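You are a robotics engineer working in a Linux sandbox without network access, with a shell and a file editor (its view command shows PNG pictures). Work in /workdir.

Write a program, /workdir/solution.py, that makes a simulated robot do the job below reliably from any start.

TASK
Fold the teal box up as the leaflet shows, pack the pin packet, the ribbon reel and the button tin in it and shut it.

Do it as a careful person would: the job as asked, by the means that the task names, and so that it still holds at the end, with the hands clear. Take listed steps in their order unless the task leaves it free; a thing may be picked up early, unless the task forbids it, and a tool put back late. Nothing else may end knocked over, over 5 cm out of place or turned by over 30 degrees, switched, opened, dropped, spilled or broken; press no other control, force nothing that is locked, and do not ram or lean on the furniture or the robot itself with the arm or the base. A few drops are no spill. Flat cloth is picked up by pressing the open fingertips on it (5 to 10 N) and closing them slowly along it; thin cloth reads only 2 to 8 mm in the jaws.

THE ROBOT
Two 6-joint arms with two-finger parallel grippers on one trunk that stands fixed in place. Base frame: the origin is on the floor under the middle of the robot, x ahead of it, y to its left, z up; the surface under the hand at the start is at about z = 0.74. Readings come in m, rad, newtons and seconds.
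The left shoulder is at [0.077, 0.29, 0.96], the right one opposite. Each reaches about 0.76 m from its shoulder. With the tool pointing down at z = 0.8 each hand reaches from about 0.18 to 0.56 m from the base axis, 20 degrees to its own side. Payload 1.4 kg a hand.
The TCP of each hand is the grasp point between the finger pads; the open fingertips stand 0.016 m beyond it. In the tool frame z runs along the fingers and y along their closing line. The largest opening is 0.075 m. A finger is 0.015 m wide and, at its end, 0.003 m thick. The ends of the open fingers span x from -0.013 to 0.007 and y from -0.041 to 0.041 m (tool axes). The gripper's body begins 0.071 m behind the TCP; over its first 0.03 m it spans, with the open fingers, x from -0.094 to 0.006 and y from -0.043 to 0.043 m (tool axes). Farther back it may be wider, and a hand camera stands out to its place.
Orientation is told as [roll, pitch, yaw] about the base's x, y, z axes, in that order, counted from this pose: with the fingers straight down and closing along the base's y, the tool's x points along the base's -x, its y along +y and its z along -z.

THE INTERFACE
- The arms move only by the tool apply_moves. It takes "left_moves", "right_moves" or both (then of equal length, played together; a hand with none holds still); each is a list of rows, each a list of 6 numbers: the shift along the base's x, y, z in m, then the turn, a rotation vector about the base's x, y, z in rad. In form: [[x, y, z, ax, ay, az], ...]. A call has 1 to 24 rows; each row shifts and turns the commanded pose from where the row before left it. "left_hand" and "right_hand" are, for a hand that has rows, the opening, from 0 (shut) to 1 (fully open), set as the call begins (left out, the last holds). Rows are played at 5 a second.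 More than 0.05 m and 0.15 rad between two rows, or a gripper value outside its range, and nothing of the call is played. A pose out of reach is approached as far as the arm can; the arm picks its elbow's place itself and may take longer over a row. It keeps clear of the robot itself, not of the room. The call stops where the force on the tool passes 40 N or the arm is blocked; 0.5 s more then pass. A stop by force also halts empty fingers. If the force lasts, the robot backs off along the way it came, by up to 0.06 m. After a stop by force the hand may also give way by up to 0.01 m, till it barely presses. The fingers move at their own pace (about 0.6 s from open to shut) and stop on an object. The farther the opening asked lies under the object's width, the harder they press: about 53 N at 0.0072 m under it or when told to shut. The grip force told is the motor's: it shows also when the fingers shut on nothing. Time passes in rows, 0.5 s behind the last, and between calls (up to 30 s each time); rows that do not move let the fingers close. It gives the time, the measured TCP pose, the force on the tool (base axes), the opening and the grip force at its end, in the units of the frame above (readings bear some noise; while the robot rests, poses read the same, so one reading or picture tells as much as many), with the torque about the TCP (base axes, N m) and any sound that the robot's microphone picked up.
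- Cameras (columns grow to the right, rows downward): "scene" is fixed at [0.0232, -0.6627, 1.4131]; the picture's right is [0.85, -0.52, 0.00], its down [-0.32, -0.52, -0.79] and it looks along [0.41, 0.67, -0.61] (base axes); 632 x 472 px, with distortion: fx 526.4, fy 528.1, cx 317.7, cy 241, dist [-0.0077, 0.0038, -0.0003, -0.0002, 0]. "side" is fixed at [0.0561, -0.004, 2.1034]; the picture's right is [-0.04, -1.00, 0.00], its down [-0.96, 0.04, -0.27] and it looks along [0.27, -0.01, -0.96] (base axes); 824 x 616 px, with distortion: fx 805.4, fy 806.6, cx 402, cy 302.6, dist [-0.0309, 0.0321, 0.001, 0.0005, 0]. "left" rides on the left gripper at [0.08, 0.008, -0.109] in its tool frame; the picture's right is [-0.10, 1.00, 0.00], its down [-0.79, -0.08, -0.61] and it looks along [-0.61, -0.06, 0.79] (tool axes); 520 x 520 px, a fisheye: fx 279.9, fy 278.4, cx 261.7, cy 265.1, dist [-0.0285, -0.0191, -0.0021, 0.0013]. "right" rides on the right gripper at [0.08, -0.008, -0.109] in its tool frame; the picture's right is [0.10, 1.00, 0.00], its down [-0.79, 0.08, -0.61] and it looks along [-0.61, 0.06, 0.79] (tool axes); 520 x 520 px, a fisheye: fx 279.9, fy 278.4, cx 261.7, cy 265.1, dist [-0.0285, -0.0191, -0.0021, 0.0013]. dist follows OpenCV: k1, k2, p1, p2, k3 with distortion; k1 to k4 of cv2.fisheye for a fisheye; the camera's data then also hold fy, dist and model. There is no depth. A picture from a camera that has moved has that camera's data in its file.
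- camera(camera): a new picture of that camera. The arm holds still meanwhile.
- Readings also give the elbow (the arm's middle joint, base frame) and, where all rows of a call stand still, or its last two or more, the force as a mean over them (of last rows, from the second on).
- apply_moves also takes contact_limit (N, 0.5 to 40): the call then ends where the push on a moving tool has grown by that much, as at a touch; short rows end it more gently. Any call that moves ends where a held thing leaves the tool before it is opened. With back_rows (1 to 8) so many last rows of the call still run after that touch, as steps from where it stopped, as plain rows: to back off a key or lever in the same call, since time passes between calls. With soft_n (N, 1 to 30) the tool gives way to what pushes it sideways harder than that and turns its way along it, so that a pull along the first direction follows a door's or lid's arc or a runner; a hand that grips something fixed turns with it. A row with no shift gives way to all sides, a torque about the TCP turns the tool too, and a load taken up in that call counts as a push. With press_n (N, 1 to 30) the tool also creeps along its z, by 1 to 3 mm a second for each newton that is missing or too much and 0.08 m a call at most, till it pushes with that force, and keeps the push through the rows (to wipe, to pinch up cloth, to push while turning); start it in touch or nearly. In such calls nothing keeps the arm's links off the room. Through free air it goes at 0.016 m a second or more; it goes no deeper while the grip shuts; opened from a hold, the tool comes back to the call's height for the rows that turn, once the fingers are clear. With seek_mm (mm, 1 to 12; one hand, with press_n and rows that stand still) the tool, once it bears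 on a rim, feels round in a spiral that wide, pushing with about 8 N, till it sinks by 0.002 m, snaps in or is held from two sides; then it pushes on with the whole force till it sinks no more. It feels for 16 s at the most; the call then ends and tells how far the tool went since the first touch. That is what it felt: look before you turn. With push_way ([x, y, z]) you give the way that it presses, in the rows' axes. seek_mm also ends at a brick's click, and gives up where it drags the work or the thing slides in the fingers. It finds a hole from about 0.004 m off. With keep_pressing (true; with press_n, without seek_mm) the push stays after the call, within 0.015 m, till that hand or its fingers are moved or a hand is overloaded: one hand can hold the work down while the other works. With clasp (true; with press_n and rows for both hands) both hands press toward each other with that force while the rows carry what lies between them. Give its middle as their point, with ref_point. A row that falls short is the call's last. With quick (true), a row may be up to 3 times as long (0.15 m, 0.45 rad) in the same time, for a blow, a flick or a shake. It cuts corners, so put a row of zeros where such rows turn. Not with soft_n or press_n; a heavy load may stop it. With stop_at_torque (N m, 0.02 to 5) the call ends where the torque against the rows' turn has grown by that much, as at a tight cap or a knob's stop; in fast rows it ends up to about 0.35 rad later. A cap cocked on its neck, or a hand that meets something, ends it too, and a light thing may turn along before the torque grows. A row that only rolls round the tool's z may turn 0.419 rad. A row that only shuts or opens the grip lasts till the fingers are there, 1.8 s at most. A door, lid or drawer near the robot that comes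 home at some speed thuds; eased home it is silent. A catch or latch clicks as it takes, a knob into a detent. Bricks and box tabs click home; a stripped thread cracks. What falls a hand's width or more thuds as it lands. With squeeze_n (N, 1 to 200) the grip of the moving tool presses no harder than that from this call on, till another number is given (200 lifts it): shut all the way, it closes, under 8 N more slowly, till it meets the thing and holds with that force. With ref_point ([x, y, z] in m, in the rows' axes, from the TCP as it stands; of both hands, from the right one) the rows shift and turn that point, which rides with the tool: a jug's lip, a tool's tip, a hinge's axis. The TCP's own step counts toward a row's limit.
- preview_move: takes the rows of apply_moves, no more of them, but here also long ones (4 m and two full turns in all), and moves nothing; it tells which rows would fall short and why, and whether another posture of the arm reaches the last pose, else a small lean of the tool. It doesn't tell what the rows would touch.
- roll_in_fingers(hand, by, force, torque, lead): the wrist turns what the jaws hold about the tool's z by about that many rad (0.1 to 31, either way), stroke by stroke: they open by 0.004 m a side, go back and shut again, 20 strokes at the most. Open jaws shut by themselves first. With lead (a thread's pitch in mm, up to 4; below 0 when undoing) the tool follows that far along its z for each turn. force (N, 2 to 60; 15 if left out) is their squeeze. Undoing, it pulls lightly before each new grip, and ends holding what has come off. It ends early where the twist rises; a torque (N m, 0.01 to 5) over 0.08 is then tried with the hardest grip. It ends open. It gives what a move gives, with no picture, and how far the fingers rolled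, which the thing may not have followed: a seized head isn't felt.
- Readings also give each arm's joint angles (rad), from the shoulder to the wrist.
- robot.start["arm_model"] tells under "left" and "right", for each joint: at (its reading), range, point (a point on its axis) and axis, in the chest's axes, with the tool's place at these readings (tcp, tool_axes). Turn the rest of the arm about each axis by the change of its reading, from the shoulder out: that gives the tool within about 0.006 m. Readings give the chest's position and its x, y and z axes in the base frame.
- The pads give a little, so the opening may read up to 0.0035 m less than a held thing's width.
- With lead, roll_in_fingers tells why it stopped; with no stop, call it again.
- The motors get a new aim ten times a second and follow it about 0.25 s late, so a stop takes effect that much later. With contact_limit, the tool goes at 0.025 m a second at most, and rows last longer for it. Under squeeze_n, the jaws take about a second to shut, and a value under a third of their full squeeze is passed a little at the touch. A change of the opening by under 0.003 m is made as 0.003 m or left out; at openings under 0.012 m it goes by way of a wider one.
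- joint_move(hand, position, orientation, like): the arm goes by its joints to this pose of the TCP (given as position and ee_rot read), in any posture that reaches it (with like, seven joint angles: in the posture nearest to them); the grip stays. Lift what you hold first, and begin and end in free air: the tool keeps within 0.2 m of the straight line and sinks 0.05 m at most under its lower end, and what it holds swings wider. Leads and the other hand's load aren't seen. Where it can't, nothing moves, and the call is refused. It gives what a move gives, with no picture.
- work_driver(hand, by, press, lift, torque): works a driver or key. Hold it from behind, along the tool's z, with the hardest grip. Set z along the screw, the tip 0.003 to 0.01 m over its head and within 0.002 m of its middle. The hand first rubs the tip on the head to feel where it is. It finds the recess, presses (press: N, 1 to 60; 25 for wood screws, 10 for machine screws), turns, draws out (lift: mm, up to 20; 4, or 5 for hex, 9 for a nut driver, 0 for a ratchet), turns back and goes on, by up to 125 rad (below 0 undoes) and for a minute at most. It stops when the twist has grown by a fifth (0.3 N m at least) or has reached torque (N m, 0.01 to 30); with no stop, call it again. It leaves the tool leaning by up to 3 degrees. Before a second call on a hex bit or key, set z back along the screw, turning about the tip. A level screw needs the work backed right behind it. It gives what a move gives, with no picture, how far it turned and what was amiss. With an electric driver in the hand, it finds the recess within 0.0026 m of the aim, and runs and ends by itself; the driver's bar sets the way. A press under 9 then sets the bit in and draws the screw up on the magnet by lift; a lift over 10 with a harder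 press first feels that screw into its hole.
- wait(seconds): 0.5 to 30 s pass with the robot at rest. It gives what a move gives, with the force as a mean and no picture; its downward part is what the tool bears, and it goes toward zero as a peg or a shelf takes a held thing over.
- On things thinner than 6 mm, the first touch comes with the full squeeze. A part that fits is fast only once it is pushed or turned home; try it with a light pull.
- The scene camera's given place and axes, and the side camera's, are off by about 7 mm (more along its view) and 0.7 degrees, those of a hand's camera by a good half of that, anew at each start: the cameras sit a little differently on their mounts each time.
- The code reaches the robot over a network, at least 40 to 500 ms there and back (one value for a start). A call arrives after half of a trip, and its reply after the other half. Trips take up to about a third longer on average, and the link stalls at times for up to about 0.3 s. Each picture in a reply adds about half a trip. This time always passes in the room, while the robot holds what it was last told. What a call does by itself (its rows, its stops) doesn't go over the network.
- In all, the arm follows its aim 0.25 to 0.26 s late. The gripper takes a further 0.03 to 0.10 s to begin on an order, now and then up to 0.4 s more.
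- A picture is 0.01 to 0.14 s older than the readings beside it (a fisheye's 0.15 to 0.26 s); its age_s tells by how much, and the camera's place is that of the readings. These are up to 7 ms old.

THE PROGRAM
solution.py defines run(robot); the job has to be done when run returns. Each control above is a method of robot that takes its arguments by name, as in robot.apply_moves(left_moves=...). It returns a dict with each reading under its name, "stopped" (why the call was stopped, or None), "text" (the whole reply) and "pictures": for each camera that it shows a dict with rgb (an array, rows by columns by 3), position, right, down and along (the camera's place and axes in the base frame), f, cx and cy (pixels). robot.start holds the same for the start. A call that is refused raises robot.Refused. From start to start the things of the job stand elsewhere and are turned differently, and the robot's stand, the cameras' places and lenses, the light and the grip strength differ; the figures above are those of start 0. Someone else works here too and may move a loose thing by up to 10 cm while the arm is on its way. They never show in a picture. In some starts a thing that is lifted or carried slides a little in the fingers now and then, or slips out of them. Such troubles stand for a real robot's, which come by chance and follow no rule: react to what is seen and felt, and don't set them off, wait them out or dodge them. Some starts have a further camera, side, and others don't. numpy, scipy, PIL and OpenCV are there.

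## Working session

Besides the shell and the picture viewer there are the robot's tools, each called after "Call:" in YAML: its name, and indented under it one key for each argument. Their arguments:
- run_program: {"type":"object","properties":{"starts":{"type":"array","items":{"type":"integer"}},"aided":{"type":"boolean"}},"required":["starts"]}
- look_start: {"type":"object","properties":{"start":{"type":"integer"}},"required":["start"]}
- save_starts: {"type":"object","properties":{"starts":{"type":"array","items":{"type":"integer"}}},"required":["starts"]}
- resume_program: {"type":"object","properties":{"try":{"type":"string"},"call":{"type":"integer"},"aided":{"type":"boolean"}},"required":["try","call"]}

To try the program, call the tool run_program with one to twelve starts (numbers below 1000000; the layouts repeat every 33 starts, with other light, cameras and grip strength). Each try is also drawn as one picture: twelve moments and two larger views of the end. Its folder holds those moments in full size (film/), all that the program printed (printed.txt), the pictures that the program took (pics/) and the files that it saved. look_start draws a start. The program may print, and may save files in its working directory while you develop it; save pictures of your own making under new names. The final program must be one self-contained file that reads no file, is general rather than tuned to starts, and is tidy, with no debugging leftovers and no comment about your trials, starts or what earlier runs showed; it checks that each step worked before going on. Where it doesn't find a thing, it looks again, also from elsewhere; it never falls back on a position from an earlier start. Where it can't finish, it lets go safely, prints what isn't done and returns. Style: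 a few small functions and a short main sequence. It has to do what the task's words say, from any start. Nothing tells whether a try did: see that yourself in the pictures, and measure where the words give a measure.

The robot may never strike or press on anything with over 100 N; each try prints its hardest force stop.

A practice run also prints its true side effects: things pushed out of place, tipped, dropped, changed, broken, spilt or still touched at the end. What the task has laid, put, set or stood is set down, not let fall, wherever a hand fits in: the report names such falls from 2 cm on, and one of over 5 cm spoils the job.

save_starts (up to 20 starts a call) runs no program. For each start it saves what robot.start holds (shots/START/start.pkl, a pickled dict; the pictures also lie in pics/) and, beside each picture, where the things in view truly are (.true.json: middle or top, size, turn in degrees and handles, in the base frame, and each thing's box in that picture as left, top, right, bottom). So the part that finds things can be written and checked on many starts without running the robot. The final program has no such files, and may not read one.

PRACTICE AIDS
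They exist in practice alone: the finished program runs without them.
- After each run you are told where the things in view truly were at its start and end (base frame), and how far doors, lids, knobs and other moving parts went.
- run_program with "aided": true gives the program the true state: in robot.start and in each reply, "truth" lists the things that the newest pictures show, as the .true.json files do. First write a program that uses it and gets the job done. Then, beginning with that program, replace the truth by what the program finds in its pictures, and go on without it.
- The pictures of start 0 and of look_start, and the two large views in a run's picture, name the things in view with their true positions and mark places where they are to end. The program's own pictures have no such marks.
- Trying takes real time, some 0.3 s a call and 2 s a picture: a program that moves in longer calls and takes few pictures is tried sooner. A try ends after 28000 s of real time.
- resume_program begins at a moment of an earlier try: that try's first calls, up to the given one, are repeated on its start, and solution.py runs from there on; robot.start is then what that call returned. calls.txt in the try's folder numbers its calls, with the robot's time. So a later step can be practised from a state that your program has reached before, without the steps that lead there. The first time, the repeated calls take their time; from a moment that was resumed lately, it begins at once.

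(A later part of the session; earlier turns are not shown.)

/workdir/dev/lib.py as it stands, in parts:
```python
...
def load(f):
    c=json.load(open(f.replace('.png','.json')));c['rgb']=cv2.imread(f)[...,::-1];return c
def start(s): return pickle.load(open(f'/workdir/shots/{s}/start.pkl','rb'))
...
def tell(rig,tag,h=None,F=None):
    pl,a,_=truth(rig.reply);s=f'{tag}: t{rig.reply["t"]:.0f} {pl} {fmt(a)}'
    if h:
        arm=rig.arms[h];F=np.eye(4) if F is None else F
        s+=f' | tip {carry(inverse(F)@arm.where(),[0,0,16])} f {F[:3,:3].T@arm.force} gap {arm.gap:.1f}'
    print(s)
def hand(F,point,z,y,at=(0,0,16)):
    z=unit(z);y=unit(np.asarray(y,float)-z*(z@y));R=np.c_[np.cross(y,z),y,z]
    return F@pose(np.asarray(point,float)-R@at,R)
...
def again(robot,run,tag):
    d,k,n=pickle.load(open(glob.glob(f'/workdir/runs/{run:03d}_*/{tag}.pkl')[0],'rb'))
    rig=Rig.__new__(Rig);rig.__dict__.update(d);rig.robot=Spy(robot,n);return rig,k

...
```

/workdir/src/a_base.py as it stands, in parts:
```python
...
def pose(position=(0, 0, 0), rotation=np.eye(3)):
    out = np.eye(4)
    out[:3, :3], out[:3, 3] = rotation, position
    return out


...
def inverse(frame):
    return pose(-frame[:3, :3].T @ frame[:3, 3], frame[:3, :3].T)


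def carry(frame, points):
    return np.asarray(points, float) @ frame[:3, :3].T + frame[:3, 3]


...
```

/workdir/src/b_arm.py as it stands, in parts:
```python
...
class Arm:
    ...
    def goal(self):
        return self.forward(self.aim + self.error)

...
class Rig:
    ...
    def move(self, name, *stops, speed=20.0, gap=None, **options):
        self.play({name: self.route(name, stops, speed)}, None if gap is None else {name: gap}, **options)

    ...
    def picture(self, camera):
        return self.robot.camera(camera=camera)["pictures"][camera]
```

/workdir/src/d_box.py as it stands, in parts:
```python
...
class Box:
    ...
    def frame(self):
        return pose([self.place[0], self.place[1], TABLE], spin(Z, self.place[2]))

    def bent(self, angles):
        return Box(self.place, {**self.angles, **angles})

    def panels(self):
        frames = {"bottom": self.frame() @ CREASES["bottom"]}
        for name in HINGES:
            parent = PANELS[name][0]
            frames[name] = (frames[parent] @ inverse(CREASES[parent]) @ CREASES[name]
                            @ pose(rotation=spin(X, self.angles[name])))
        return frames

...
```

```bash
cd /workdir; cat src/c_cam.py src/d_box.py dev/lib.py
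```

```text
# ---------------------------------------------------------------- cameras

class View:
    """A picture with its lens and the pose of its camera (x right, y down, z along the view)."""

    def __init__(self, picture):
        self.lens, self.rgb = picture, np.asarray(picture["rgb"])
        axes = np.array([picture["right"], picture["down"], picture["along"]], float).T
        self.pose = pose(1000 * np.array(picture["position"]), turn(turn_of(axes)))
        self.colour = cv2.GaussianBlur(self.rgb.astype(np.float32), (0, 0), 0.6)
        red, green, blue = np.moveaxis(self.colour, -1, 0)
        self.teal = (green + blue - 2 * red) / (red + green + blue + 30)

    def project(self, points, camera=None):
        lens, k = self.lens, self.lens["dist"]
        x, y, z = np.moveaxis(carry(inverse(self.pose if camera is None else camera), points), -1, 0)
        if lens["model"] == "fisheye":
            radius = np.maximum(np.hypot(x, y), 1e-9)
            angle = np.arctan2(radius, z)
            scale = angle * np.polyval([k[3], k[2], k[1], k[0], 1], np.minimum(angle ** 2, 2.5)) / radius
            u, v = x * scale, y * scale
        else:
            a, b = x / np.maximum(z, 1), y / np.maximum(z, 1)
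            r2 = a * a + b * b
            scale = np.polyval([k[4], k[1], k[0], 1], np.minimum(r2, 1))
            u = a * scale + 2 * k[2] * a * b + k[3] * (r2 + 2 * a * a)
            v = b * scale + 2 * k[3] * a * b + k[2] * (r2 + 2 * b * b)
        return np.stack([lens["f"] * u + lens["cx"], lens["fy"] * v + lens["cy"]], -1)

    def across(self, points, tangents, camera=None):
        """Pixels of points on an edge, and the edge's normals in the picture."""
        pixels = self.project(points, camera)
        along = unit(self.project(points + 0.5 * tangents, camera) - pixels)
        return pixels, np.c_[along[:, 1], -along[:, 0]]

    def sample(self, image, pixels):
        if image.ndim == 3:
            return np.stack([self.sample(image[..., k], pixels) for k in range(3)], -1)
        return map_coordinates(image, [pixels[..., 1], pixels[..., 0]], order=1)


def peaks(strength, offsets):
    """Place and height of the highest peak in each row."""
    best, rows = np.clip(strength.argmax(1), 1, strength.shape[1] - 2), np.arange(len(strength))
    a, b, c = (strength[rows, best + k] for k in (-1, 0, 1))
    shift = np.clip(0.5 * (a - c) / np.minimum(a - 2 * b + c, -1e-3), -1, 1)
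    return offsets[best] + shift * (offsets[1] - offsets[0]), b


def finger_edges():
    """Points and tangents of the open fingers' outline as the hand's camera sees it, in the tool frame."""
    lines = [[(6, 40.3, 15), (6, 44.7, -10)], [(6, 46.4, -15), (6, 60.8, -50)], [(6, 37.9, 15.5), (6, 39.5, 15.5)],
             [(-6.5, 37.5, 14), (-18.7, 37.5, 0)], [(-18.7, 37.5, 0), (-34.8, 37.5, -25)]]
    points, tangents = [], []
    for a, b in np.concatenate([lines, np.array(lines) * [1, -1, 1]]):
        count = 3 + int(np.linalg.norm(b - a) / 2.5)
        points += list(np.linspace(a, b, count))
        tangents += [unit(b - a)] * count
    return np.array(points), np.array(tangents)


def find_mount(view, name):
    """The pose of a hand's camera in its tool frame, from the open fingers in its picture."""
    s = 1 if name == "right" else -1
    axes = np.array([[0.0975 * s, 0.9952, 0], [-0.787, 0.0771 * s, -0.6121], [-0.6092, 0.0596 * s, 0.7908]]).T
    built, shift = pose([80, -8 * s, -109], turn(turn_of(axes))), np.zeros(6)
    points, tangents = finger_edges()
    for reach in (14, 10, 7, 5, 3, 2, 2):
        pixels, normals = view.across(points, tangents, nudged(built, shift))
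        offsets = np.arange(-reach - 0.5, reach + 0.6, 0.5)
        colours = view.sample(view.colour, pixels[:, None] + normals[:, None] * offsets[:, None])
        change = colours[:, 2:] - colours[:, :-2]
        offset, height = peaks(np.linalg.norm(change - 0.7 * change.mean(-1, keepdims=True), axis=-1), offsets[1:-1])
        found, normals = pixels + normals * offset[:, None], normals * (height > 4)[:, None]
        fit = least_squares(lambda x: np.r_[((view.project(points, nudged(built, x)) - found) * normals).sum(1),
                                            x[:3] / 4, x[3:] / 0.005],
                            shift, loss="soft_l1", f_scale=0.5, x_scale=[1, 1, 1, 0.01, 0.01, 0.01])
        shift = fit.x
    return nudged(built, shift), np.mean(np.minimum(np.abs(fit.fun[:-6]), 2) + (height <= 4))


# ---------------------------------------------------------------- the box

# The box's frame: the origin is under the middle of its bottom, y runs toward the lid, z up.
CARD = 2.7


def both_ways(half):
    return half + [(-x, y) for x, y in reversed(half)]


def blank_panels():
    """For each panel of the flat blank: its parent, a point of its crease, the way away from it, its outline."""
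    panels = {
        "bottom": (None, (0, 0), (0, 1), both_ways([(81.5, -76.6), (81.5, 76.6)])),
        "front": ("bottom", (0, -76.6), (0, -1), both_ways([(82.6, -119.7), (82.6, -76.6)])),
        "rim": ("front", (0, -119.7), (0, -1), both_ways([(78.6, -126.4), (78.8, -119.7)])),
        "inner": ("rim", (0, -126.4), (0, -1), both_ways([(27, -166.3), (29, -169), (61, -169), (63, -166.3),
                                                          (75.7, -166.3), (78.6, -126.4)])),
        "back": ("bottom", (0, 76.6), (0, 1), both_ways([(81.5, 76.6), (81.5, 119.7)])),
        "lid": ("back", (0, 119.7), (0, 1), both_ways([(77.1, 119.7), (77.1, 262.7)])),
        "flap": ("lid", (0, 262.7), (0, 1), both_ways([(72.7, 262.7), (60.5, 298.5)])),
    }
    for side, s in (("left", -1), ("right", 1)):
        for name, parent, (x, y), (dx, dy), outline in [
            ("side", "bottom", (81.5, 0), (1, 0), [(81.5, -73.2), (124.6, -73.2), (124.6, 73.2), (81.5, 73.2)]),
            ("front ear", side + " side", (103.5, -73.2), (0, -1),
             [(84.7, -73.2), (84.7, -127.3), (112, -127.3), (122.6, -107), (122.6, -73.2)]),
            ("back ear", side + " side", (103.5, 73.2), (0, 1),
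             [(84.7, 73.2), (122.6, 73.2), (122.6, 104), (112.5, 124.5), (84.7, 124.5)]),
            ("wing", "lid", (77.1, 191.2), (1, 0),
             [(77.1, 126), (86.5, 130), (97, 140), (104, 150), (112, 166.5), (112, 244), (77.1, 257.5)]),
        ]:
            panels[f"{side} {name}"] = (parent, (s * x, y), (s * dx, dy), [(s * u, v) for u, v in outline[::s]])
    return panels


PANELS = blank_panels()
HINGES = list(PANELS)[1:]


def crease(name):
    """A panel's own frame in the flat blank: x along its crease, y away from it, z to its inner face."""
    _, point, away, _ = PANELS[name]
    away = np.r_[away, 0.0]
    return pose(np.r_[point, CARD / 2], np.c_[np.cross(away, Z), away, Z])


CREASES = {name: crease(name) for name in PANELS}
OUTLINES = {name: carry(inverse(CREASES[name]), np.c_[panel[3], [CARD / 2] * len(panel[3])])[:, :2]
            for name, panel in PANELS.items()}


class Box:
    """Where the box is believed to be, and how far each crease is folded."""

    def __init__(self, place, angles=None):
        self.place = np.array(place, float)
        self.angles = dict(angles or dict.fromkeys(HINGES, 0.0))

    def frame(self):
        return pose([self.place[0], self.place[1], TABLE], spin(Z, self.place[2]))

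    def bent(self, angles):
        return Box(self.place, {**self.angles, **angles})

    def panels(self):
        frames = {"bottom": self.frame() @ CREASES["bottom"]}
        for name in HINGES:
            parent = PANELS[name][0]
            frames[name] = (frames[parent] @ inverse(CREASES[parent]) @ CREASES[name]
                            @ pose(rotation=spin(X, self.angles[name])))
        return frames

    def hinge(self, name):
        """The frame that a panel has when its own crease is flat."""
        return self.bent({name: 0.0}).panels()[name]


def inside(outline, points, margin=0.0):
    """Which points lie in the hull of an outline, widened by margin."""
    hull = cv2.convexHull(outline.astype(np.float32))[:, 0].astype(float)
    along = unit(np.roll(hull, -1, 0) - hull)
    out = np.c_[along[:, 1], -along[:, 0]]
    return (points @ out.T - (hull * out).sum(1)).max(-1) < margin


def first_hit(frames, eye, points):
    """How far along the ray from eye to each point (1 is at the point) the box is first met."""
    nearest = np.full(len(points), np.inf)
    for name, frame in frames.items():
        start, ends = carry(inverse(frame), eye), carry(inverse(frame), points)
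        for face in (-CARD / 2, CARD / 2):
            share = (face - start[2]) / (ends[:, 2] - start[2] + 1e-9)
            hit = (share > 0) & inside(OUTLINES[name], start[:2] + share[:, None] * (ends - start)[:, :2])
            nearest = np.where(hit, np.minimum(nearest, share), nearest)
    return nearest


def rim_points(name, spacing=4.0):
    """Points round a panel's outline with the outward normals there, in its own frame."""
    outline, points, normals = OUTLINES[name], [], []
    for a, b in zip(outline, np.roll(outline, -1, 0)):
        length = np.linalg.norm(b - a)
        if length > 6:
            along, count = (b - a) / length, int(length / spacing)
            points += [a + along * (1.5 + (length - 3) * (k + 0.5) / count) for k in range(count)]
            normals += [(along[1], -along[0])] * count
    return np.pad(points, ((0, 0), (0, 1))), np.pad(normals, ((0, 0), (0, 1)))


RIMS = {name: rim_points(name) for name in PANELS}


def box_edges(box, view, camera):
    """The box's visible edges: panel, place in it, pixel, outward normal, and whether no card lies behind."""
    frames, eye, parts = box.panels(), camera[:3, 3], []
    for index, (name, frame) in enumerate(frames.items()):
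        points, out = RIMS[name]
        seen_from = carry(inverse(frame), eye)
        facing = np.where(((seen_from - points) * out).sum(1) > 0, -1, 1)
        local = points + np.outer(facing * np.sign(seen_from[2]) * CARD / 2, Z)
        world, along = carry(frame, local), np.cross(Z, out) @ frame[:3, :3].T
        aside = unit(np.cross(along, world - eye))
        aside *= np.sign((aside * (world - carry(frame, points - out))).sum(1))[:, None]
        parts.append((np.full(len(points), index), local, world, along, aside))
    panel, local, world, along, aside = (np.concatenate(column) for column in zip(*parts))
    distance = np.linalg.norm(world - eye, axis=1)
    beyond = world + aside * (2.5 * distance / view.lens["f"])[:, None]
    behind = np.minimum(first_hit(frames, eye, beyond), first_hit(frames, eye, (world + beyond) / 2))
    pixels, normals = view.across(world, along, camera)
    normals *= np.sign(((view.project(beyond, camera) - pixels) * normals).sum(1))[:, None]
    keep = ((behind - 1) * distance > 6) & ((first_hit(frames, eye, world - 0.3 * aside) - 1) * distance > -6)
    keep &= (pixels > 3).all(1) & (pixels < np.array(view.rgb.shape[1::-1]) - 4).all(1)
    return panel[keep], local[keep], pixels[keep], normals[keep], np.isinf(behind[keep])


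def match_outline(box, view, camera, reach):
    """Pair points of the box's outline with the nearest edge between card and table in the picture."""
    panel, local, pixels, normals, clear = box_edges(box, view, camera)
    panel, local, pixels, normals = panel[clear], local[clear], pixels[clear], normals[clear]
    offsets = np.arange(-reach - 3, reach + 3.1, 0.5)
    line = pixels[:, None] + normals[:, None] * offsets[:, None]
    teal, red = view.sample(view.teal, line), view.sample(view.colour[..., 0], line)
    rise = red[:, 7:-5] - red[:, 5:-7]
    border = (teal[:, :-12] > 0.12) & (teal[:, 12:] < -0.08)
    offset, height = peaks(rise * border, offsets[6:-6])
    good = height > 3
    return panel[good], local[good], (pixels + normals * offset[:, None])[good], normals[good]


def fit_box(box, view, camera_at, camera_spread, place_spread, hinge_spread, reaches=(20, 12, 7, 4, 3, 2)):
    """Fit the camera's error, the box's place and some of its hinges to a picture; spreads are the priors."""
    spread = np.r_[camera_spread, place_spread, list(hinge_spread.values())]
    count = len(camera_spread)

    def state(x):
        x = x * spread
        angles = {name: box.angles[name] + change for name, change in zip(hinge_spread, x[count + 3:])}
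        return Box(box.place + x[count:count + 3], {**box.angles, **angles}), camera_at(x[:count])

    def misses(x):
        trial, camera = state(x)
        frames = np.array(list(trial.panels().values()))[panel]
        world = np.einsum("kij,kj->ki", frames[:, :3, :3], local) + frames[:, :3, 3]
        return ((view.project(world, camera) - found) * normals).sum(1)

    x, miss = np.zeros(len(spread)), np.zeros(0)
    for reach in reaches:
        trial, camera = state(x)
        panel, local, found, normals = match_outline(trial, view, camera, reach)
        miss = misses(x)
        slope = np.array([(misses(x + 1e-3 * e) - miss) / 1e-3 for e in np.eye(len(x))]).T
        step = np.zeros(len(x))
        for scale in reach * np.array([0.6, 0.4, 0.3, 0.2, 0.15, 0.15]):
            weight = 1 / (1 + ((miss + slope @ step) / scale) ** 2) ** 2 / max(0.8, scale) ** 2
            normal = slope.T @ (weight[:, None] * slope) + np.eye(len(x))
            step = -np.linalg.solve(normal, slope.T @ (weight * miss) + x)
        x = x + step
        miss = miss + slope @ step
    doubt = np.sqrt(np.diag(np.linalg.inv(normal))) * spread
    return state(x)[0], x[:count] * spread[:count], int((np.abs(miss) < 0.7).sum()), doubt

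import glob,os
exec(compile(''.join(open(f).read() for f in sorted(glob.glob('/workdir/src/[a-x]_*.py'))),'lib','exec'))
import json,pickle
np.set_printoptions(precision=1,suppress=True,linewidth=220)
POSE={s:np.array([1000*p[0],1000*p[1],np.degrees(p[2])]) for s,p in pickle.load(open('/workdir/dev/pose.pkl','rb')).items()}
def load(f):
    c=json.load(open(f.replace('.png','.json')));c['rgb']=cv2.imread(f)[...,::-1];return c
def start(s): return pickle.load(open(f'/workdir/shots/{s}/start.pkl','rb'))
def overlay(box,view,camera,k=2):
    im=cv2.resize(view.rgb[...,::-1],None,fx=k,fy=k,interpolation=cv2.INTER_CUBIC)
    _,_,px,n,cl=box_edges(box,view,camera)
    for p,c in zip(px,cl): cv2.circle(im,tuple(int(round((v+.5)*k-.5)) for v in p),1,(0,0,255) if c else (0,255,255),-1)
    return im
NAMES={'inner wall':'inner','wall top':'rim','front wall':'front','back wall':'back','left lid wing':'left wing','right lid wing':'right wing','lid flap':'flap'}
def truth(reply):
    T=reply.get('truth') or []
    T=T['things'] if isinstance(T,dict) else T
    a={};pl=None;oth={}
    for t in T:
        n=t['name']
        if n=='teal box': pl=np.array([1000*t['centre'][0],1000*t['centre'][1],t['yaw'],1000*t['centre'][2],t['tilt']])
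        elif 'now' in t: n=n[9:];a[NAMES.get(n,n)]=t['now'];oth[NAMES.get(n,n)]=t
        else: oth[n]=t
    return pl,a,oth
SH={'front':'F','rim':'Rim','inner':'In','back':'B','lid':'Lid','flap':'Fl','left side':'LS','right side':'RS','left front ear':'LF','right front ear':'RF','left back ear':'LB','right back ear':'RB','left wing':'LW','right wing':'RW'}
def fmt(a): return ' '.join(f'{SH[n]}{a[n]:.0f}' for n in HINGES if n in a and abs(a[n])>1.5)
def tell(rig,tag,h=None,F=None):
    pl,a,_=truth(rig.reply);s=f'{tag}: t{rig.reply["t"]:.0f} {pl} {fmt(a)}'
    if h:
        arm=rig.arms[h];F=np.eye(4) if F is None else F
        s+=f' | tip {carry(inverse(F)@arm.where(),[0,0,16])} f {F[:3,:3].T@arm.force} gap {arm.gap:.1f}'
    print(s)
def hand(F,point,z,y,at=(0,0,16)):
    z=unit(z);y=unit(np.asarray(y,float)-z*(z@y));R=np.c_[np.cross(y,z),y,z]
    return F@pose(np.asarray(point,float)-R@at,R)
def calib(rig,h,box,hinges={}):
    arm=rig.arms[h];v=View(rig.picture(h));q=arm.joints+arm.error
    b,x,n,d=fit_box(box,v,lambda x:arm.forward(q+x)@arm.mount,[0.04]*6 if not arm.error.any() else [0.008]*6,[0.01]*3,hinges)
    w=arm.where();arm.error=arm.error+x;print('calib',h,n,1000*arm.error,carry(arm.where(),[0,0,16])-carry(w,[0,0,16]))
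    return b
def save(rig,name='state.pkl',**k):
    pickle.dump((rig.arms,k),open(name,'wb'))
def tbox(rig,box,reply=None):
    pl,a,_=truth(reply or rig.reply);return Box(pl[:3],{**box.angles,**a})
def best(arm,f):
    "flip with the easier wrist"
    c=[]
    for sg in (1,-1):
        q,m=arm.solve(f(sg),np.r_[arm.joints[:3],0,0,0] if 0 else arm.joints);c.append((m>1,abs(q[5]),sg))
    return min(c)[2]
def pinch(P,p,psi,sg):
    a=np.array([np.sin(np.radians(psi)),np.cos(np.radians(psi)),0])
    return hand(P,[p[0],p[1],0],-a,Z*sg)
import re
class Spy:
    "numbers the calls, prints odd replies"
    def __init__(s,robot,n=0): s.r=robot;s.n=n;s.start=robot.start;s.Refused=robot.Refused;s.seen=set()
    def __getattr__(s,k):
        f=getattr(s.r,k)
        def g(**a):
            out=f(**a);s.n+=1;s.last=out
            for l in out['text'].split('\n'):
                if not re.match(r'(t|left_[\w ]+|right_[\w ]+|chest \w+|truth|taken): ',l) and k!='camera':
                    key=re.sub(r'[-\d.]+','',l)
                    if 'joints allow' in l: continue
                    if key not in s.seen or 'short' in l or 'measured' in l: print(f'[{s.n}]',l[:330])
                    s.seen.add(key)
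            return out
        return g
def mark(rig,tag,**k):
    n=rig.robot.n;d={a:b for a,b in rig.__dict__.items() if a!='robot'}
    pickle.dump((d,k,n),open(f'{tag}.pkl','wb'));print(f'mark {tag}: call {n}')
def again(robot,run,tag):
    d,k,n=pickle.load(open(glob.glob(f'/workdir/runs/{run:03d}_*/{tag}.pkl')[0],'rb'))
    rig=Rig.__new__(Rig);rig.__dict__.update(d);rig.robot=Spy(robot,n);return rig,k

def zof(rig,n):
    t=truth(rig.reply)[2].get(n);return None if t is None else round(1000*t['centre'][2]-741.5,1)
```

```bash
cd /workdir; cat runs/019_start24/solution.py; echo -------; cat runs/020*/solution.py; echo ------; cat runs/022*/solution.py
```

```text
import sys;sys.path.insert(0,'/workdir/dev')
from lib import *
def run(robot):
    rig,k=again(robot,18,'hover');box=k['box'];h='right';arm=rig.arms[h];B=box.frame();R=B[:3,:3];y0=40;sg=1
    def sc(x,z,lam,sig=0,gam=0,g=75):
        r=spin(Y,lam)@spin(Z,gam)@spin(X,sig)
        return hand(B,[x,y0+5,z],r@-Z,r@-X*sg,at=(-5,-g/2*sg,16))
    c=(-5,-37.5*sg,16)
    def show(tag):
        T=inverse(B)@arm.where();tell(rig,tag);print('    hi',carry(T,[-5,-arm.gap/2*sg,16]),'lo',carry(T,[6,-arm.gap/2*sg,16]),'f',R.T@arm.force,'side z',zof(rig,'right side'))
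    F=-R@X
    rig.move(h,sc(130,5,4.5,0,14),pushing(sc(130,0,4.5,0,14),-2*Z,c),speed=8)
    rig.move(h,pushing(sc(124.6,0,4.5,0,14),-2*Z+6*F,c),speed=5);show('push')
    rig.move(h,pushing(sc(123,18,4.5,0,14),0.5*Z+5*F,c),speed=5);show('lift')
    rig.move(h,pushing(sc(123,18,4.5,30,14),0.5*Z+5*F,c),speed=16);show('twist')
    rig.move(h,pushing(sc(124,18,4.5,30,-10),0.5*Z+5*F,c),speed=16);show('yaw')
    rig.move(h,pushing(sc(124,18,30,28,-5),0.5*Z+4*F,c),speed=16);show('lean30')
    rig.move(h,pushing(sc(122,17,50,15),0.5*Z+3*F,c),speed=16);show('lean50')
    rig.move(h,pushing(sc(109,14,55,0),0.5*Z+1*F,c),speed=12);show('under');rig.picture(h)
    mark(rig,'under',box=box)
-------
import sys;sys.path.insert(0,'/workdir/dev')
from lib import *
def run(robot):
    rig,k=again(robot,19,'under');box=k['box'];h='right';arm=rig.arms[h];B=box.frame();R=B[:3,:3];sg=1
    def at(phi): return pinch(box.bent({'right side':phi}).panels()['right side'],(-43,27),0,sg)
    rig.move(h,at(35),gap=8,speed=14);tell(rig,'near',h,B)
    rig.move(h,at(35),gap=0,rest=1);tell(rig,'shut',h,B)
    rig.move('left',pose(60*Z)@rig.arms['left'].goal(),pose([250,330,980],rig.arms['left'].goal()[:3,:3]));mark(rig,'pinch',box=box)
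    a=35
    for b in (45,70,90,105):
        rig.move(h,*[pushing(at(p),-5*Z,torque=B[:3,1]*-250) for p in np.linspace(a,b,4)],speed=25,rest=1);tell(rig,f'phi{b}',h,B);print('  tq',1000*B[:3,:3].T@rig.reply['right_torque']);a=b
    mark(rig,'over',box=box)
    rig.move(h,at(85),gap=60,rest=2);tell(rig,'open')
    rig.move(h,at(85)@pose([0,0,-70]));tell(rig,'off')
    for k in range(2): print(truth(robot.wait(seconds=10))[1]['right side'])
------
import sys;sys.path.insert(0,'/workdir/dev')
from lib import *
def run(robot):
    rig,k=again(robot,20,'over');box=k['box'];h='right';arm=rig.arms[h];B=box.frame();R=B[:3,:3];sg=1;n='right side'
    def at(phi,d=27): return pinch(box.bent({n:phi}).panels()[n],(-43,d),0,sg)
    def arc(a,b,m=-200): rig.move(h,*[pushing(at(p),-5*Z,torque=B[:3,1]*m) for p in np.linspace(a,b,6)],speed=25,rest=1);tell(rig,f'  at {b}')
    def free(a):
        rig.move(h,at(a),gap=40,rest=1);rig.move(h,at(a,90));tell(rig,'  free');return tbox(rig,box)
    def take():
        a=box.angles[n];rig.move(h,at(a,90),at(a),gap=30,speed=12);rig.move(h,at(a),gap=0,rest=1);return a
    arc(105,57,-30);box=free(57)
    for w in (0,25,25):
        a=take();arc(a,104)
        if w: rig.robot.wait(seconds=w)
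        print('held',w);arc(104,a+5,-30);box=free(a+5)
    hold=lambda z:hand(box.frame(),[-105,40,z],[0.5,0.1,-1],-Y)
    rig.move('left',hold(100),hold(3),pushing(hold(3),-12*Z),speed=15)
    def tip(phi,d=33,off=4):
        P=box.bent({n:phi}).panels()[n];p=carry(P,[-40,d,-off]);return pushing(hand(box.frame(),carry(inverse(box.frame()),p),-Z,-X),4*P[:3,2]*(phi>85))
    rig.move(h,pose(60*Z)@tip(30,45)[0],tip(30,45)[0],gap=0)
    for b in (135,168):
        rig.move(h,*[tip(p) for p in np.linspace(45,b,10)],speed=12,rest=1);tell(rig,f' push {b}',h,box.frame())
        rig.move(h,*[tip(p) for p in np.linspace(b,45,10)],tip(30,45)[0],speed=12,rest=1);tell(rig,f' back')
    rig.move(h,pose(60*Z)@tip(30,45)[0]);box=tbox(rig,box);mark(rig,'end',box=box)
    rig.move('left',hold(100))
    print(truth(rig.robot.wait(seconds=25))[1][n])
    a=take();arc(a,32,150);arc(32,70,0);box=free(70)
```

```bash
cd /workdir; ls view | head -80; cat runs/022*/printed.txt; ls runs/022*/film
```

```text
a.png
b.png
  at 57: t52 [ 410.  -45. -114.  742.    0.] RS59
  free: t54 [ 410.  -46. -114.  742.    0.] RS52
  at 104: t61 [ 409.  -46. -114.  742.    0.] RS103
held 0
  at 57.1: t64 [ 404.  -47. -114.  741.    0.] RS57
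  free: t66 [ 405.  -46. -114.  741.    0.] RS55
  at 104: t73 [ 405.  -46. -114.  741.    0.] RS103
held 25
  at 59.6: t101 [ 401.  -46. -114.  741.    0.] RS60
  free: t104 [ 402.  -46. -114.  741.    0.] RS59
  at 104: t110 [ 402.  -45. -114.  741.    0.] RS103
held 25
  at 64.2: t138 [ 399.  -46. -114.  742.    0.] RS64
  free: t140 [ 399.  -46. -114.  741.    0.] RS61
 push 135: t155 [ 399.  -46. -114.  741.    0.] RS124 | tip [65.4 43.1 27.2] f [ 5.6 -1.1  4.4] gap 0.0
 back: t158 [ 399.  -46. -114.  741.    0.] RS66
 push 168: t161 [ 399.  -46. -114.  741.    0.] RS138 RF-3 RB-3 | tip [60.3 44.4 21.8] f [ 5.3 -1.   9.6] gap 0.0
 back: t164 [ 399.  -46. -114.  741.    0.] RS74
mark end: call 59
74.3
  at 32: t200 [ 396.  -48. -114.  747.    4.] RS36
  at 70: t203 [ 396.  -47. -114.  742.    1.] RS70
  free: t205 [ 396.  -47. -114.  741.    0.] RS70
00_47s.png
01_53s.png
02_66s.png
03_73s.png
04_98s.png
05_104s.png
06_135s.png
07_146s.png
08_155s.png
09_164s.png
10_204s.png
11_205s.png
```

View /workdir/start0/pics/000_side.png

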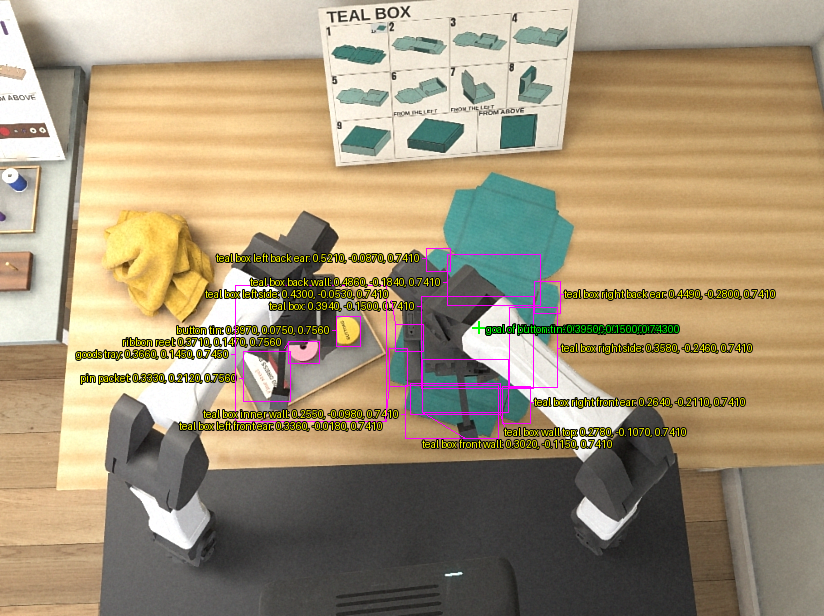

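View /workdir/runs/022_start24/film.png

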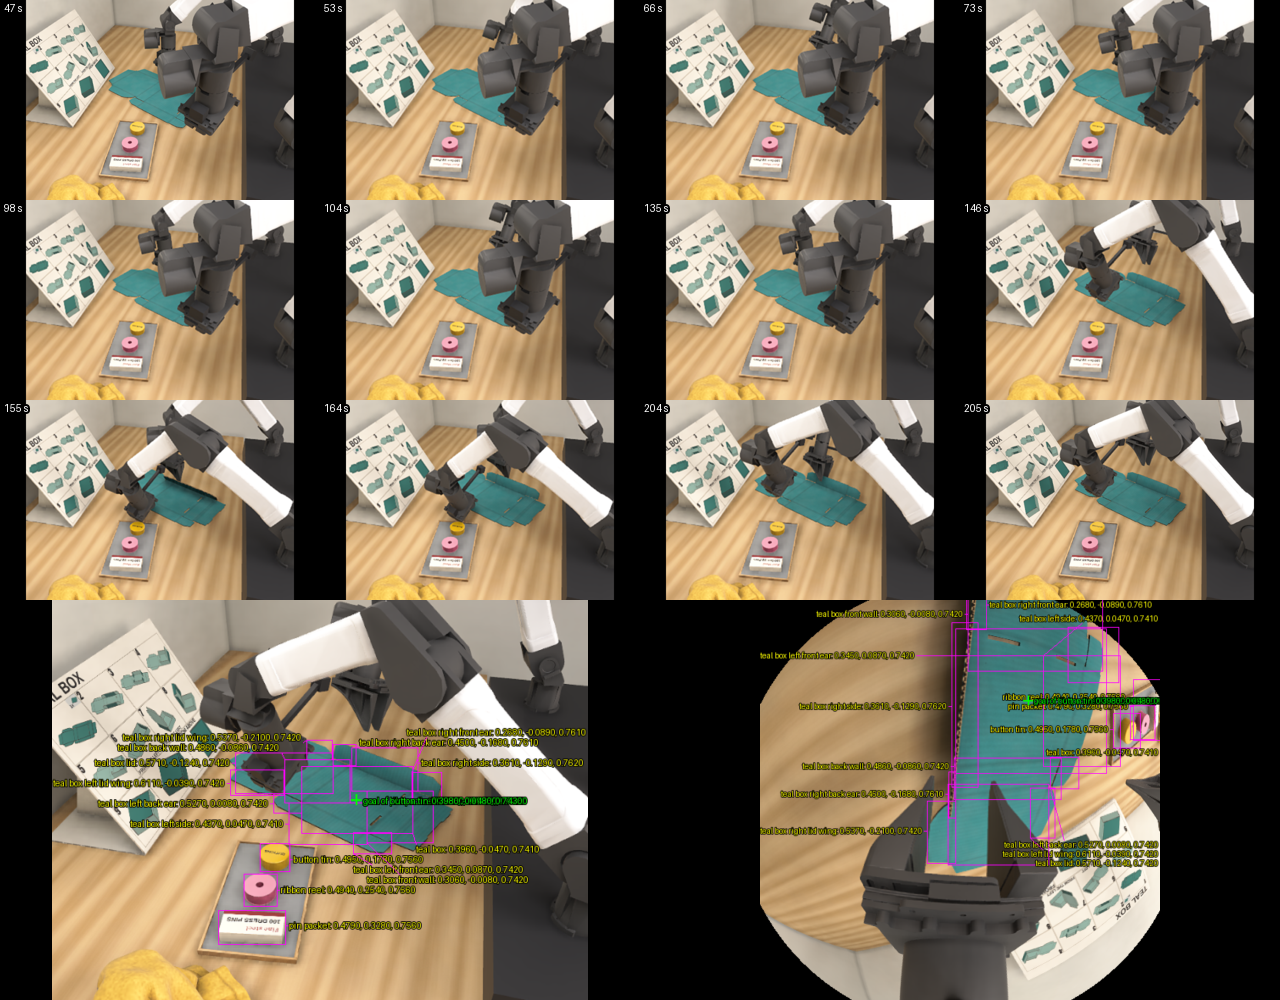

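```bash
cd /workdir; ls -l --time-style=full-iso runs/004_start24 runs/004_start4 | head -30; cat dev/plan.py dev/reach.py; python3 - <<'E'
import pickle
s=pickle.load(open('shots/24/start.pkl','rb'))
for h in ('left','right'):
    m=s['arm_model'][h]
    for k in m: print(h,k,m[k])
print([ (i,'side' in pickle.load(open(f'shots/{i}/start.pkl','rb'))['pictures']) for i in range(33) if 'side' not in pickle.load(open(f'shots/{i}/start.pkl','rb'))['pictures']])
E
```

```text
runs/004_start24:
total 1064
-rw-r--r-- 1 agent agent     314 1970-01-01 00:00:00.000000000 +0000 calls.txt
drwxr-xr-x 2 agent agent    4096 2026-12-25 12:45:29.349365300 +0000 film
-rw-r--r-- 1 agent agent 1067212 1970-01-01 00:00:00.000000000 +0000 film.png
drwxr-xr-x 2 agent agent    4096 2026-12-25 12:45:02.519299460 +0000 pics
-rw-r--r-- 1 agent agent     881 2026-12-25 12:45:21.941365633 +0000 printed.txt
-rw-r--r-- 1 agent agent    1529 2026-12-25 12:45:02.106791774 +0000 solution.py

runs/004_start4:
total 1044
-rw-r--r-- 1 agent agent     315 1970-01-01 00:00:00.000000000 +0000 calls.txt
drwxr-xr-x 2 agent agent    4096 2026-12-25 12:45:31.329365211 +0000 film
-rw-r--r-- 1 agent agent 1047874 1970-01-01 00:00:00.000000000 +0000 film.png
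drwxr-xr-x 2 agent agent    4096 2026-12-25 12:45:02.888984500 +0000 pics
-rw-r--r-- 1 agent agent     881 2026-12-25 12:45:24.033365539 +0000 printed.txt
-rw-r--r-- 1 agent agent    1529 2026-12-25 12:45:02.461797256 +0000 solution.py
import sys;sys.path.insert(0,'/workdir/dev')
from lib import *
k=4.0
xs=np.arange(950,50,-k);ys=np.arange(500,-650,-k)
P=np.stack(list(np.meshgrid(xs,ys,indexing='ij'))+[np.full((len(xs),len(ys)),TABLE)],-1)
tiles=[]
for s in range(33):
    v=View(start(s)['pictures']['side']);px=v.project(P).astype(np.float32)
    im=cv2.remap(v.rgb[...,::-1].copy(),px[...,0],px[...,1],cv2.INTER_LINEAR)
    for x in range(100,1000,100):
        for y in range(-600,501,100): cv2.circle(im,(int((500-y)/k),int((950-x)/k)),2 if y==0 or x==400 else 1,(0,0,255),-1)
    cv2.putText(im,str(s),(3,16),0,0.6,(0,0,255),2)
    tiles.append(im)
tiles+= [tiles[0]*0]*3
cv2.imwrite('view/a.png',np.vstack([np.hstack(tiles[i:i+6]) for i in range(0,36,6)]))
import sys;sys.path.insert(0,'/workdir/dev')
from lib import *
arm=Arm('right',start(0));print(arm.range.T, arm.zero, arm.points, arm.axes)
def ok(T):
    for seed in (arm.zero,np.r_[0,1.5,1.5,0,1.57,0]):
        q=seed
        q,m=arm.solve(T,q);q,m=arm.solve(T,q)
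        if m<1 and (q>arm.range[:,0]+.05).all() and (q<arm.range[:,1]-.05).all(): return True
    return False
for lean in (35,55):
  for kind in ('y','x+','x-'):
    out=[]
    for az in range(0,181,30):   # where the wrist lies, seen from the tip: 0 = toward the base
        d=spin(Z,az)@-X;a=d*np.sin(np.radians(lean))+Z*np.cos(np.radians(lean));t=np.cross(Z,d)
        ys={'y':[np.cross(a,t),-np.cross(a,t)],'x+':[-t],'x-':[t]}[kind]
        s=''
        for y in ys:
            rs=[r for r in range(180,741,20) if ok(hand(np.eye(4),[60+r,-300,760],-a,y))]
            s+=f'{rs[0]}-{rs[-1]} ' if rs else 'no '
        out.append(f'{az}:{s}')
        if kind!='y' and az==0: print('   x_tool z',hand(np.eye(4),[0,0,0],-a,y)[2,0].round(1))
    print(lean,kind,'| '.join(out))
left at [0.2426, 0.18361, 0.0, 1.50831, 1.44583, 1.57935, 0.23457]
left range [[-2.58309, 3.01942], [-1.53589, 2.05949], [0.0, 0.0], [0.03491, 3.05433], [-1.53589, 1.53589], [0.03491, 3.10669], [-2.05949, 2.05949]]
left point [[0.06, 0.3, -0.0409], [0.0794, 0.2952, 0.0], [0.0794, 0.2952, 0.0], [0.1262, 0.2836, 0.2596], [0.3693, 0.2235, 0.2895], [0.4079, 0.2139, 0.2157], [0.3698, 0.2237, 0.1802]]
left axis [[0.0, 0.0, -1.0], [0.2401, 0.9707, 0.0], [0.0, 0.0, 0.0], [0.2401, 0.9707, 0.0], [0.2401, 0.9707, 0.0], [0.9707, -0.2401, 0.0039], [-0.0058, -0.0074, 1.0]]
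left slides [False, False, False, False, False, False, False]
left tcp [0.3266, 0.225, 0.049]
left tool_axes [[-1.0, 0.0079, -0.0058], [0.0079, 0.9999, 0.0074], [0.0058, 0.0074, -1.0]]
right at [0.82729, 0.40177, 0.0, 1.45072, 1.28509, 1.57394, 0.80844]
right range [[-2.58309, 3.01942], [-1.53589, 2.05949], [0.0, 0.0], [0.03491, 3.05433], [-1.53589, 1.53589], [0.03491, 3.10669], [-2.05949, 2.05949]]
right point [[0.06, -0.3, -0.0409], [0.0735, -0.2853, 0.0], [0.0735, -0.2853, 0.0], [0.1434, -0.2093, 0.243], [0.314, -0.0237, 0.2325], [0.341, 0.0055, 0.1587], [0.3144, -0.0235, 0.1232]]
right axis [[0.0, 0.0, 1.0], [-0.7361, 0.6769, 0.0], [0.0, 0.0, 0.0], [-0.7361, 0.6769, 0.0], [-0.7361, 0.6769, 0.0], [-0.6769, -0.7361, -0.0041], [0.0051, 0.0008, -1.0]]
right slides [False, False, False, False, False, False, False]
right tcp [0.2711, -0.0242, -0.008]
right tool_axes [[-0.9998, -0.0188, -0.0051], [-0.0188, 0.9998, 0.0007], [0.0051, 0.0008, -1.0]]
[]
```

```bash
cd /workdir; cat > solution.py <<'E'
import sys;sys.path.insert(0,'/workdir/dev')
from lib import *
import time
def run(robot):
    t0=time.time()
    rig,k=again(robot,22,'end');box=k['box'];h='right';arm=rig.arms[h];B=box.frame();R=B[:3,:3];n='right front ear'
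    def tip(phi,d=40,off=4):
        P=box.bent({n:phi,'right side':80}).panels()[n];p=carry(inverse(B),carry(P,[0,d,-off]))
        return hand(B,[p[0],p[1],20],-Z,-X)
    rig.move(h,pose(60*Z)@arm.goal(),pose(60*Z)@tip(-20),tip(-20),gap=0);tell(rig,'at',h,B)
    a=-20
    for b in (90,130,160,200):
        rig.move(h,*[tip(p) for p in np.linspace(a,b,8)],speed=12,rest=1);tell(rig,f' push {b}',h,B)
        if b==200: rig.picture(h)
        rig.move(h,*[tip(p) for p in np.linspace(b,30,8)],speed=12,rest=1);tell(rig,f' back');a=30
    b=200
    rig.move(h,*[tip(p) for p in np.linspace(a,b,8)],speed=12,rest=1);tell(rig,f' push {b}',h,B)
    t1=time.time();rig.robot.wait(seconds=30);print('wait took',time.time()-t1)
    rig.move(h,*[tip(p) for p in np.linspace(b,30,8)],speed=12,rest=1);tell(rig,f' back')
    print(time.time()-t0)
E
```

```text
(no output)
```

Call:
resume_program:
  try: "022_start24"
  call: 59
  aided: true

```text
start 24: the program ran to its end; ended at 233 s after 13 calls; force stops 0; side effects: notions left side is still touched; notions right side is still touched; picture: runs/023_start24/film.png
truly, at the start (base frame, m): teal box middle [0.421, -0.031, 0.741], turned -115.0 degrees; pin packet middle [0.479, 0.328, 0.756], turned 10.0 degrees; teal box inside top [0.423, -0.032, 0.743], turned -115.0 degrees; ribbon reel middle [0.494, 0.254, 0.756], turned -173.0 degrees; button tin middle [0.495, 0.178, 0.756], turned -1.0 degrees; teal box inner wall middle [0.287, 0.03, 0.741], turned to 0.0 degrees (shut 90.0, open 0.0); teal box right front ear middle [0.287, -0.083, 0.741], turned to -0.0 degrees (shut 90.0, open 0.0); teal box wall top middle [0.309, 0.02, 0.741], turned to -0.0 degrees (shut 90.0, open 0.0); teal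 box front wall middle [0.332, 0.01, 0.741], turned to -0.0 degrees (shut 90.0, open 0.0); teal box right side middle [0.378, -0.125, 0.741], turned to 0.0 degrees (shut 90.0, open 0.0); teal box left front ear middle [0.373, 0.104, 0.741], turned to -0.0 degrees (shut 90.0, open 0.0); teal box left side middle [0.464, 0.062, 0.741], turned to 0.0 degrees (shut 90.0, open 0.0); goods tray middle [0.489, 0.254, 0.745], turned 7.0 degrees; teal box right back ear middle [0.467, -0.166, 0.741], turned to 0.0 degrees (shut 90.0, open 0.0); teal box back wall middle [0.51, -0.072, 0.741], turned to -0.0 degrees (shut 90.0, open 0.0); teal box left back ear middle [0.553, 0.021, 0.741], turned to 0.0 degrees (shut 90.0, open 0.0)
truly, at the end (base frame, m): teal box middle [0.403, -0.04, 0.741], turned -118.0 degrees; pin packet middle [0.479, 0.328, 0.756], turned 10.0 degrees; teal box inside top [0.404, -0.041, 0.743], turned -118.0 degrees; ribbon reel middle [0.494, 0.254, 0.756], turned -173.0 degrees; button tin middle [0.495, 0.178, 0.756], turned -1.0 degrees; teal box right front ear middle [0.276, -0.065, 0.763], turned to 1.4 degrees (shut 90.0, open 0.0); teal box left side middle [0.451, 0.051, 0.741], turned to -0.1 degrees (shut 90.0, open 0.0); teal box left back ear middle [0.537, 0.005, 0.742], turned to 1.0 degrees (shut 90.0, open 0.0); teal box right side middle [0.364, -0.113, 0.763], turned to 87.6 degrees (shut 90.0, open 0.0); teal box front wall middle [0.316, 0.006, 0.742], turned to 0.2 degrees (shut 90.0, open 0.0); teal box wall top middle [0.294, 0.018, 0.742], turned to 0.0 degrees (shut 90.0, open 0.0); teal box inner wall middle [0.273, 0.029, 0.742], turned to 0.6 degrees (shut 90.0, open 0.0); teal box back wall middle [0.49, -0.086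, 0.741], turned to 0.0 degrees (shut 90.0, open 0.0); teal box left front ear middle [0.363, 0.098, 0.742], turned to 0.6 degrees (shut 90.0, open 0.0); teal box left lid wing middle [0.618, -0.049, 0.742], turned to 1.2 degrees (shut 90.0, open 0.0); teal box lid middle [0.572, -0.13, 0.742], turned to -0.0 degrees (shut 90.0, open 0.0)
truly, parts that move: teal box inner wall turns from 90 (shut) to 0 (open) degrees: 0 at the start, 0 to 0.6 on the way, 0.6 at the end; teal box right front ear turns from 90 (shut) to 0 (open) degrees: -0 at the start, -3 to 4.8 on the way, 1.4 at the end; teal box wall top turns from 90 (shut) to 0 (open) degrees: -0 at the start, -0 to -0 on the way, 0 at the end; teal box front wall turns from 90 (shut) to 0 (open) degrees: -0 at the start, -0.5 to 0.4 on the way, 0.2 at the end; teal box right side turns from 90 (shut) to 0 (open) degrees: 0 at the start, 0 to 137.8 on the way, 87.6 at the end; teal box left front ear turns from 90 (shut) to 0 (open) degrees: -0 at the start, -0 to 0.6 on the way, 0.6 at the end; teal box left side turns from 90 (shut) to 0 (open) degrees: 0 at the start, -0.2 to 1.1 on the way, -0.1 at the end; teal box right back ear turns from 90 (shut) to 0 (open) degrees: 0 at the start, -3.1 to 0 on the way, -0.9 at the end
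at: t170 [ 399.  -46. -114.  741.    0.] RS74 | tip [ 107.7 -109.5   17.6] f [-0.2  0.4  0.1] gap 0.0
 push 90: t172 [ 399.  -47. -114.  742.    0.] RS111 RF5 | tip [ 75.3 -95.7  20.7] f [ 5.1 -1.7  2.3] gap 0.0
 back: t174 [ 399.  -47. -114.  741.    0.] RS104 RF3
 push 130: t177 [ 403.  -49. -112.  741.    0.] RS108 | tip [ 81.7 -70.6  19.4] f [ 3.1 -3.2  1. ] gap 0.0
 back: t179 [ 399.  -44. -116.  741.    0.] RS97
 push 160: t183 [ 407.  -50. -112.  741.    0.] RS104 | tip [ 82.7 -47.2  19. ] f [0.4 0.2 0.2] gap 0.0
 back: t187 [ 400.  -41. -117.  741.    0.] RS91
 push 200: t191 [ 409.  -49. -112.  741.    0.] RS79 | tip [ 97.9 -35.3  17.8] f [-1.5  0.6 -0.7] gap 0.0
 back: t194 [ 401.  -39. -118.  741.    0.] RS89
 push 200: t198 [ 411.  -50. -112.  741.    0.] RS78 | tip [ 98.6 -34.8  18.5] f [-1.  -0.   0.5] gap 0.0
wait took 22.802492380142212
 back: t233 [ 403.  -40. -118.  741.    0.] RS88
64.21934747695923
```

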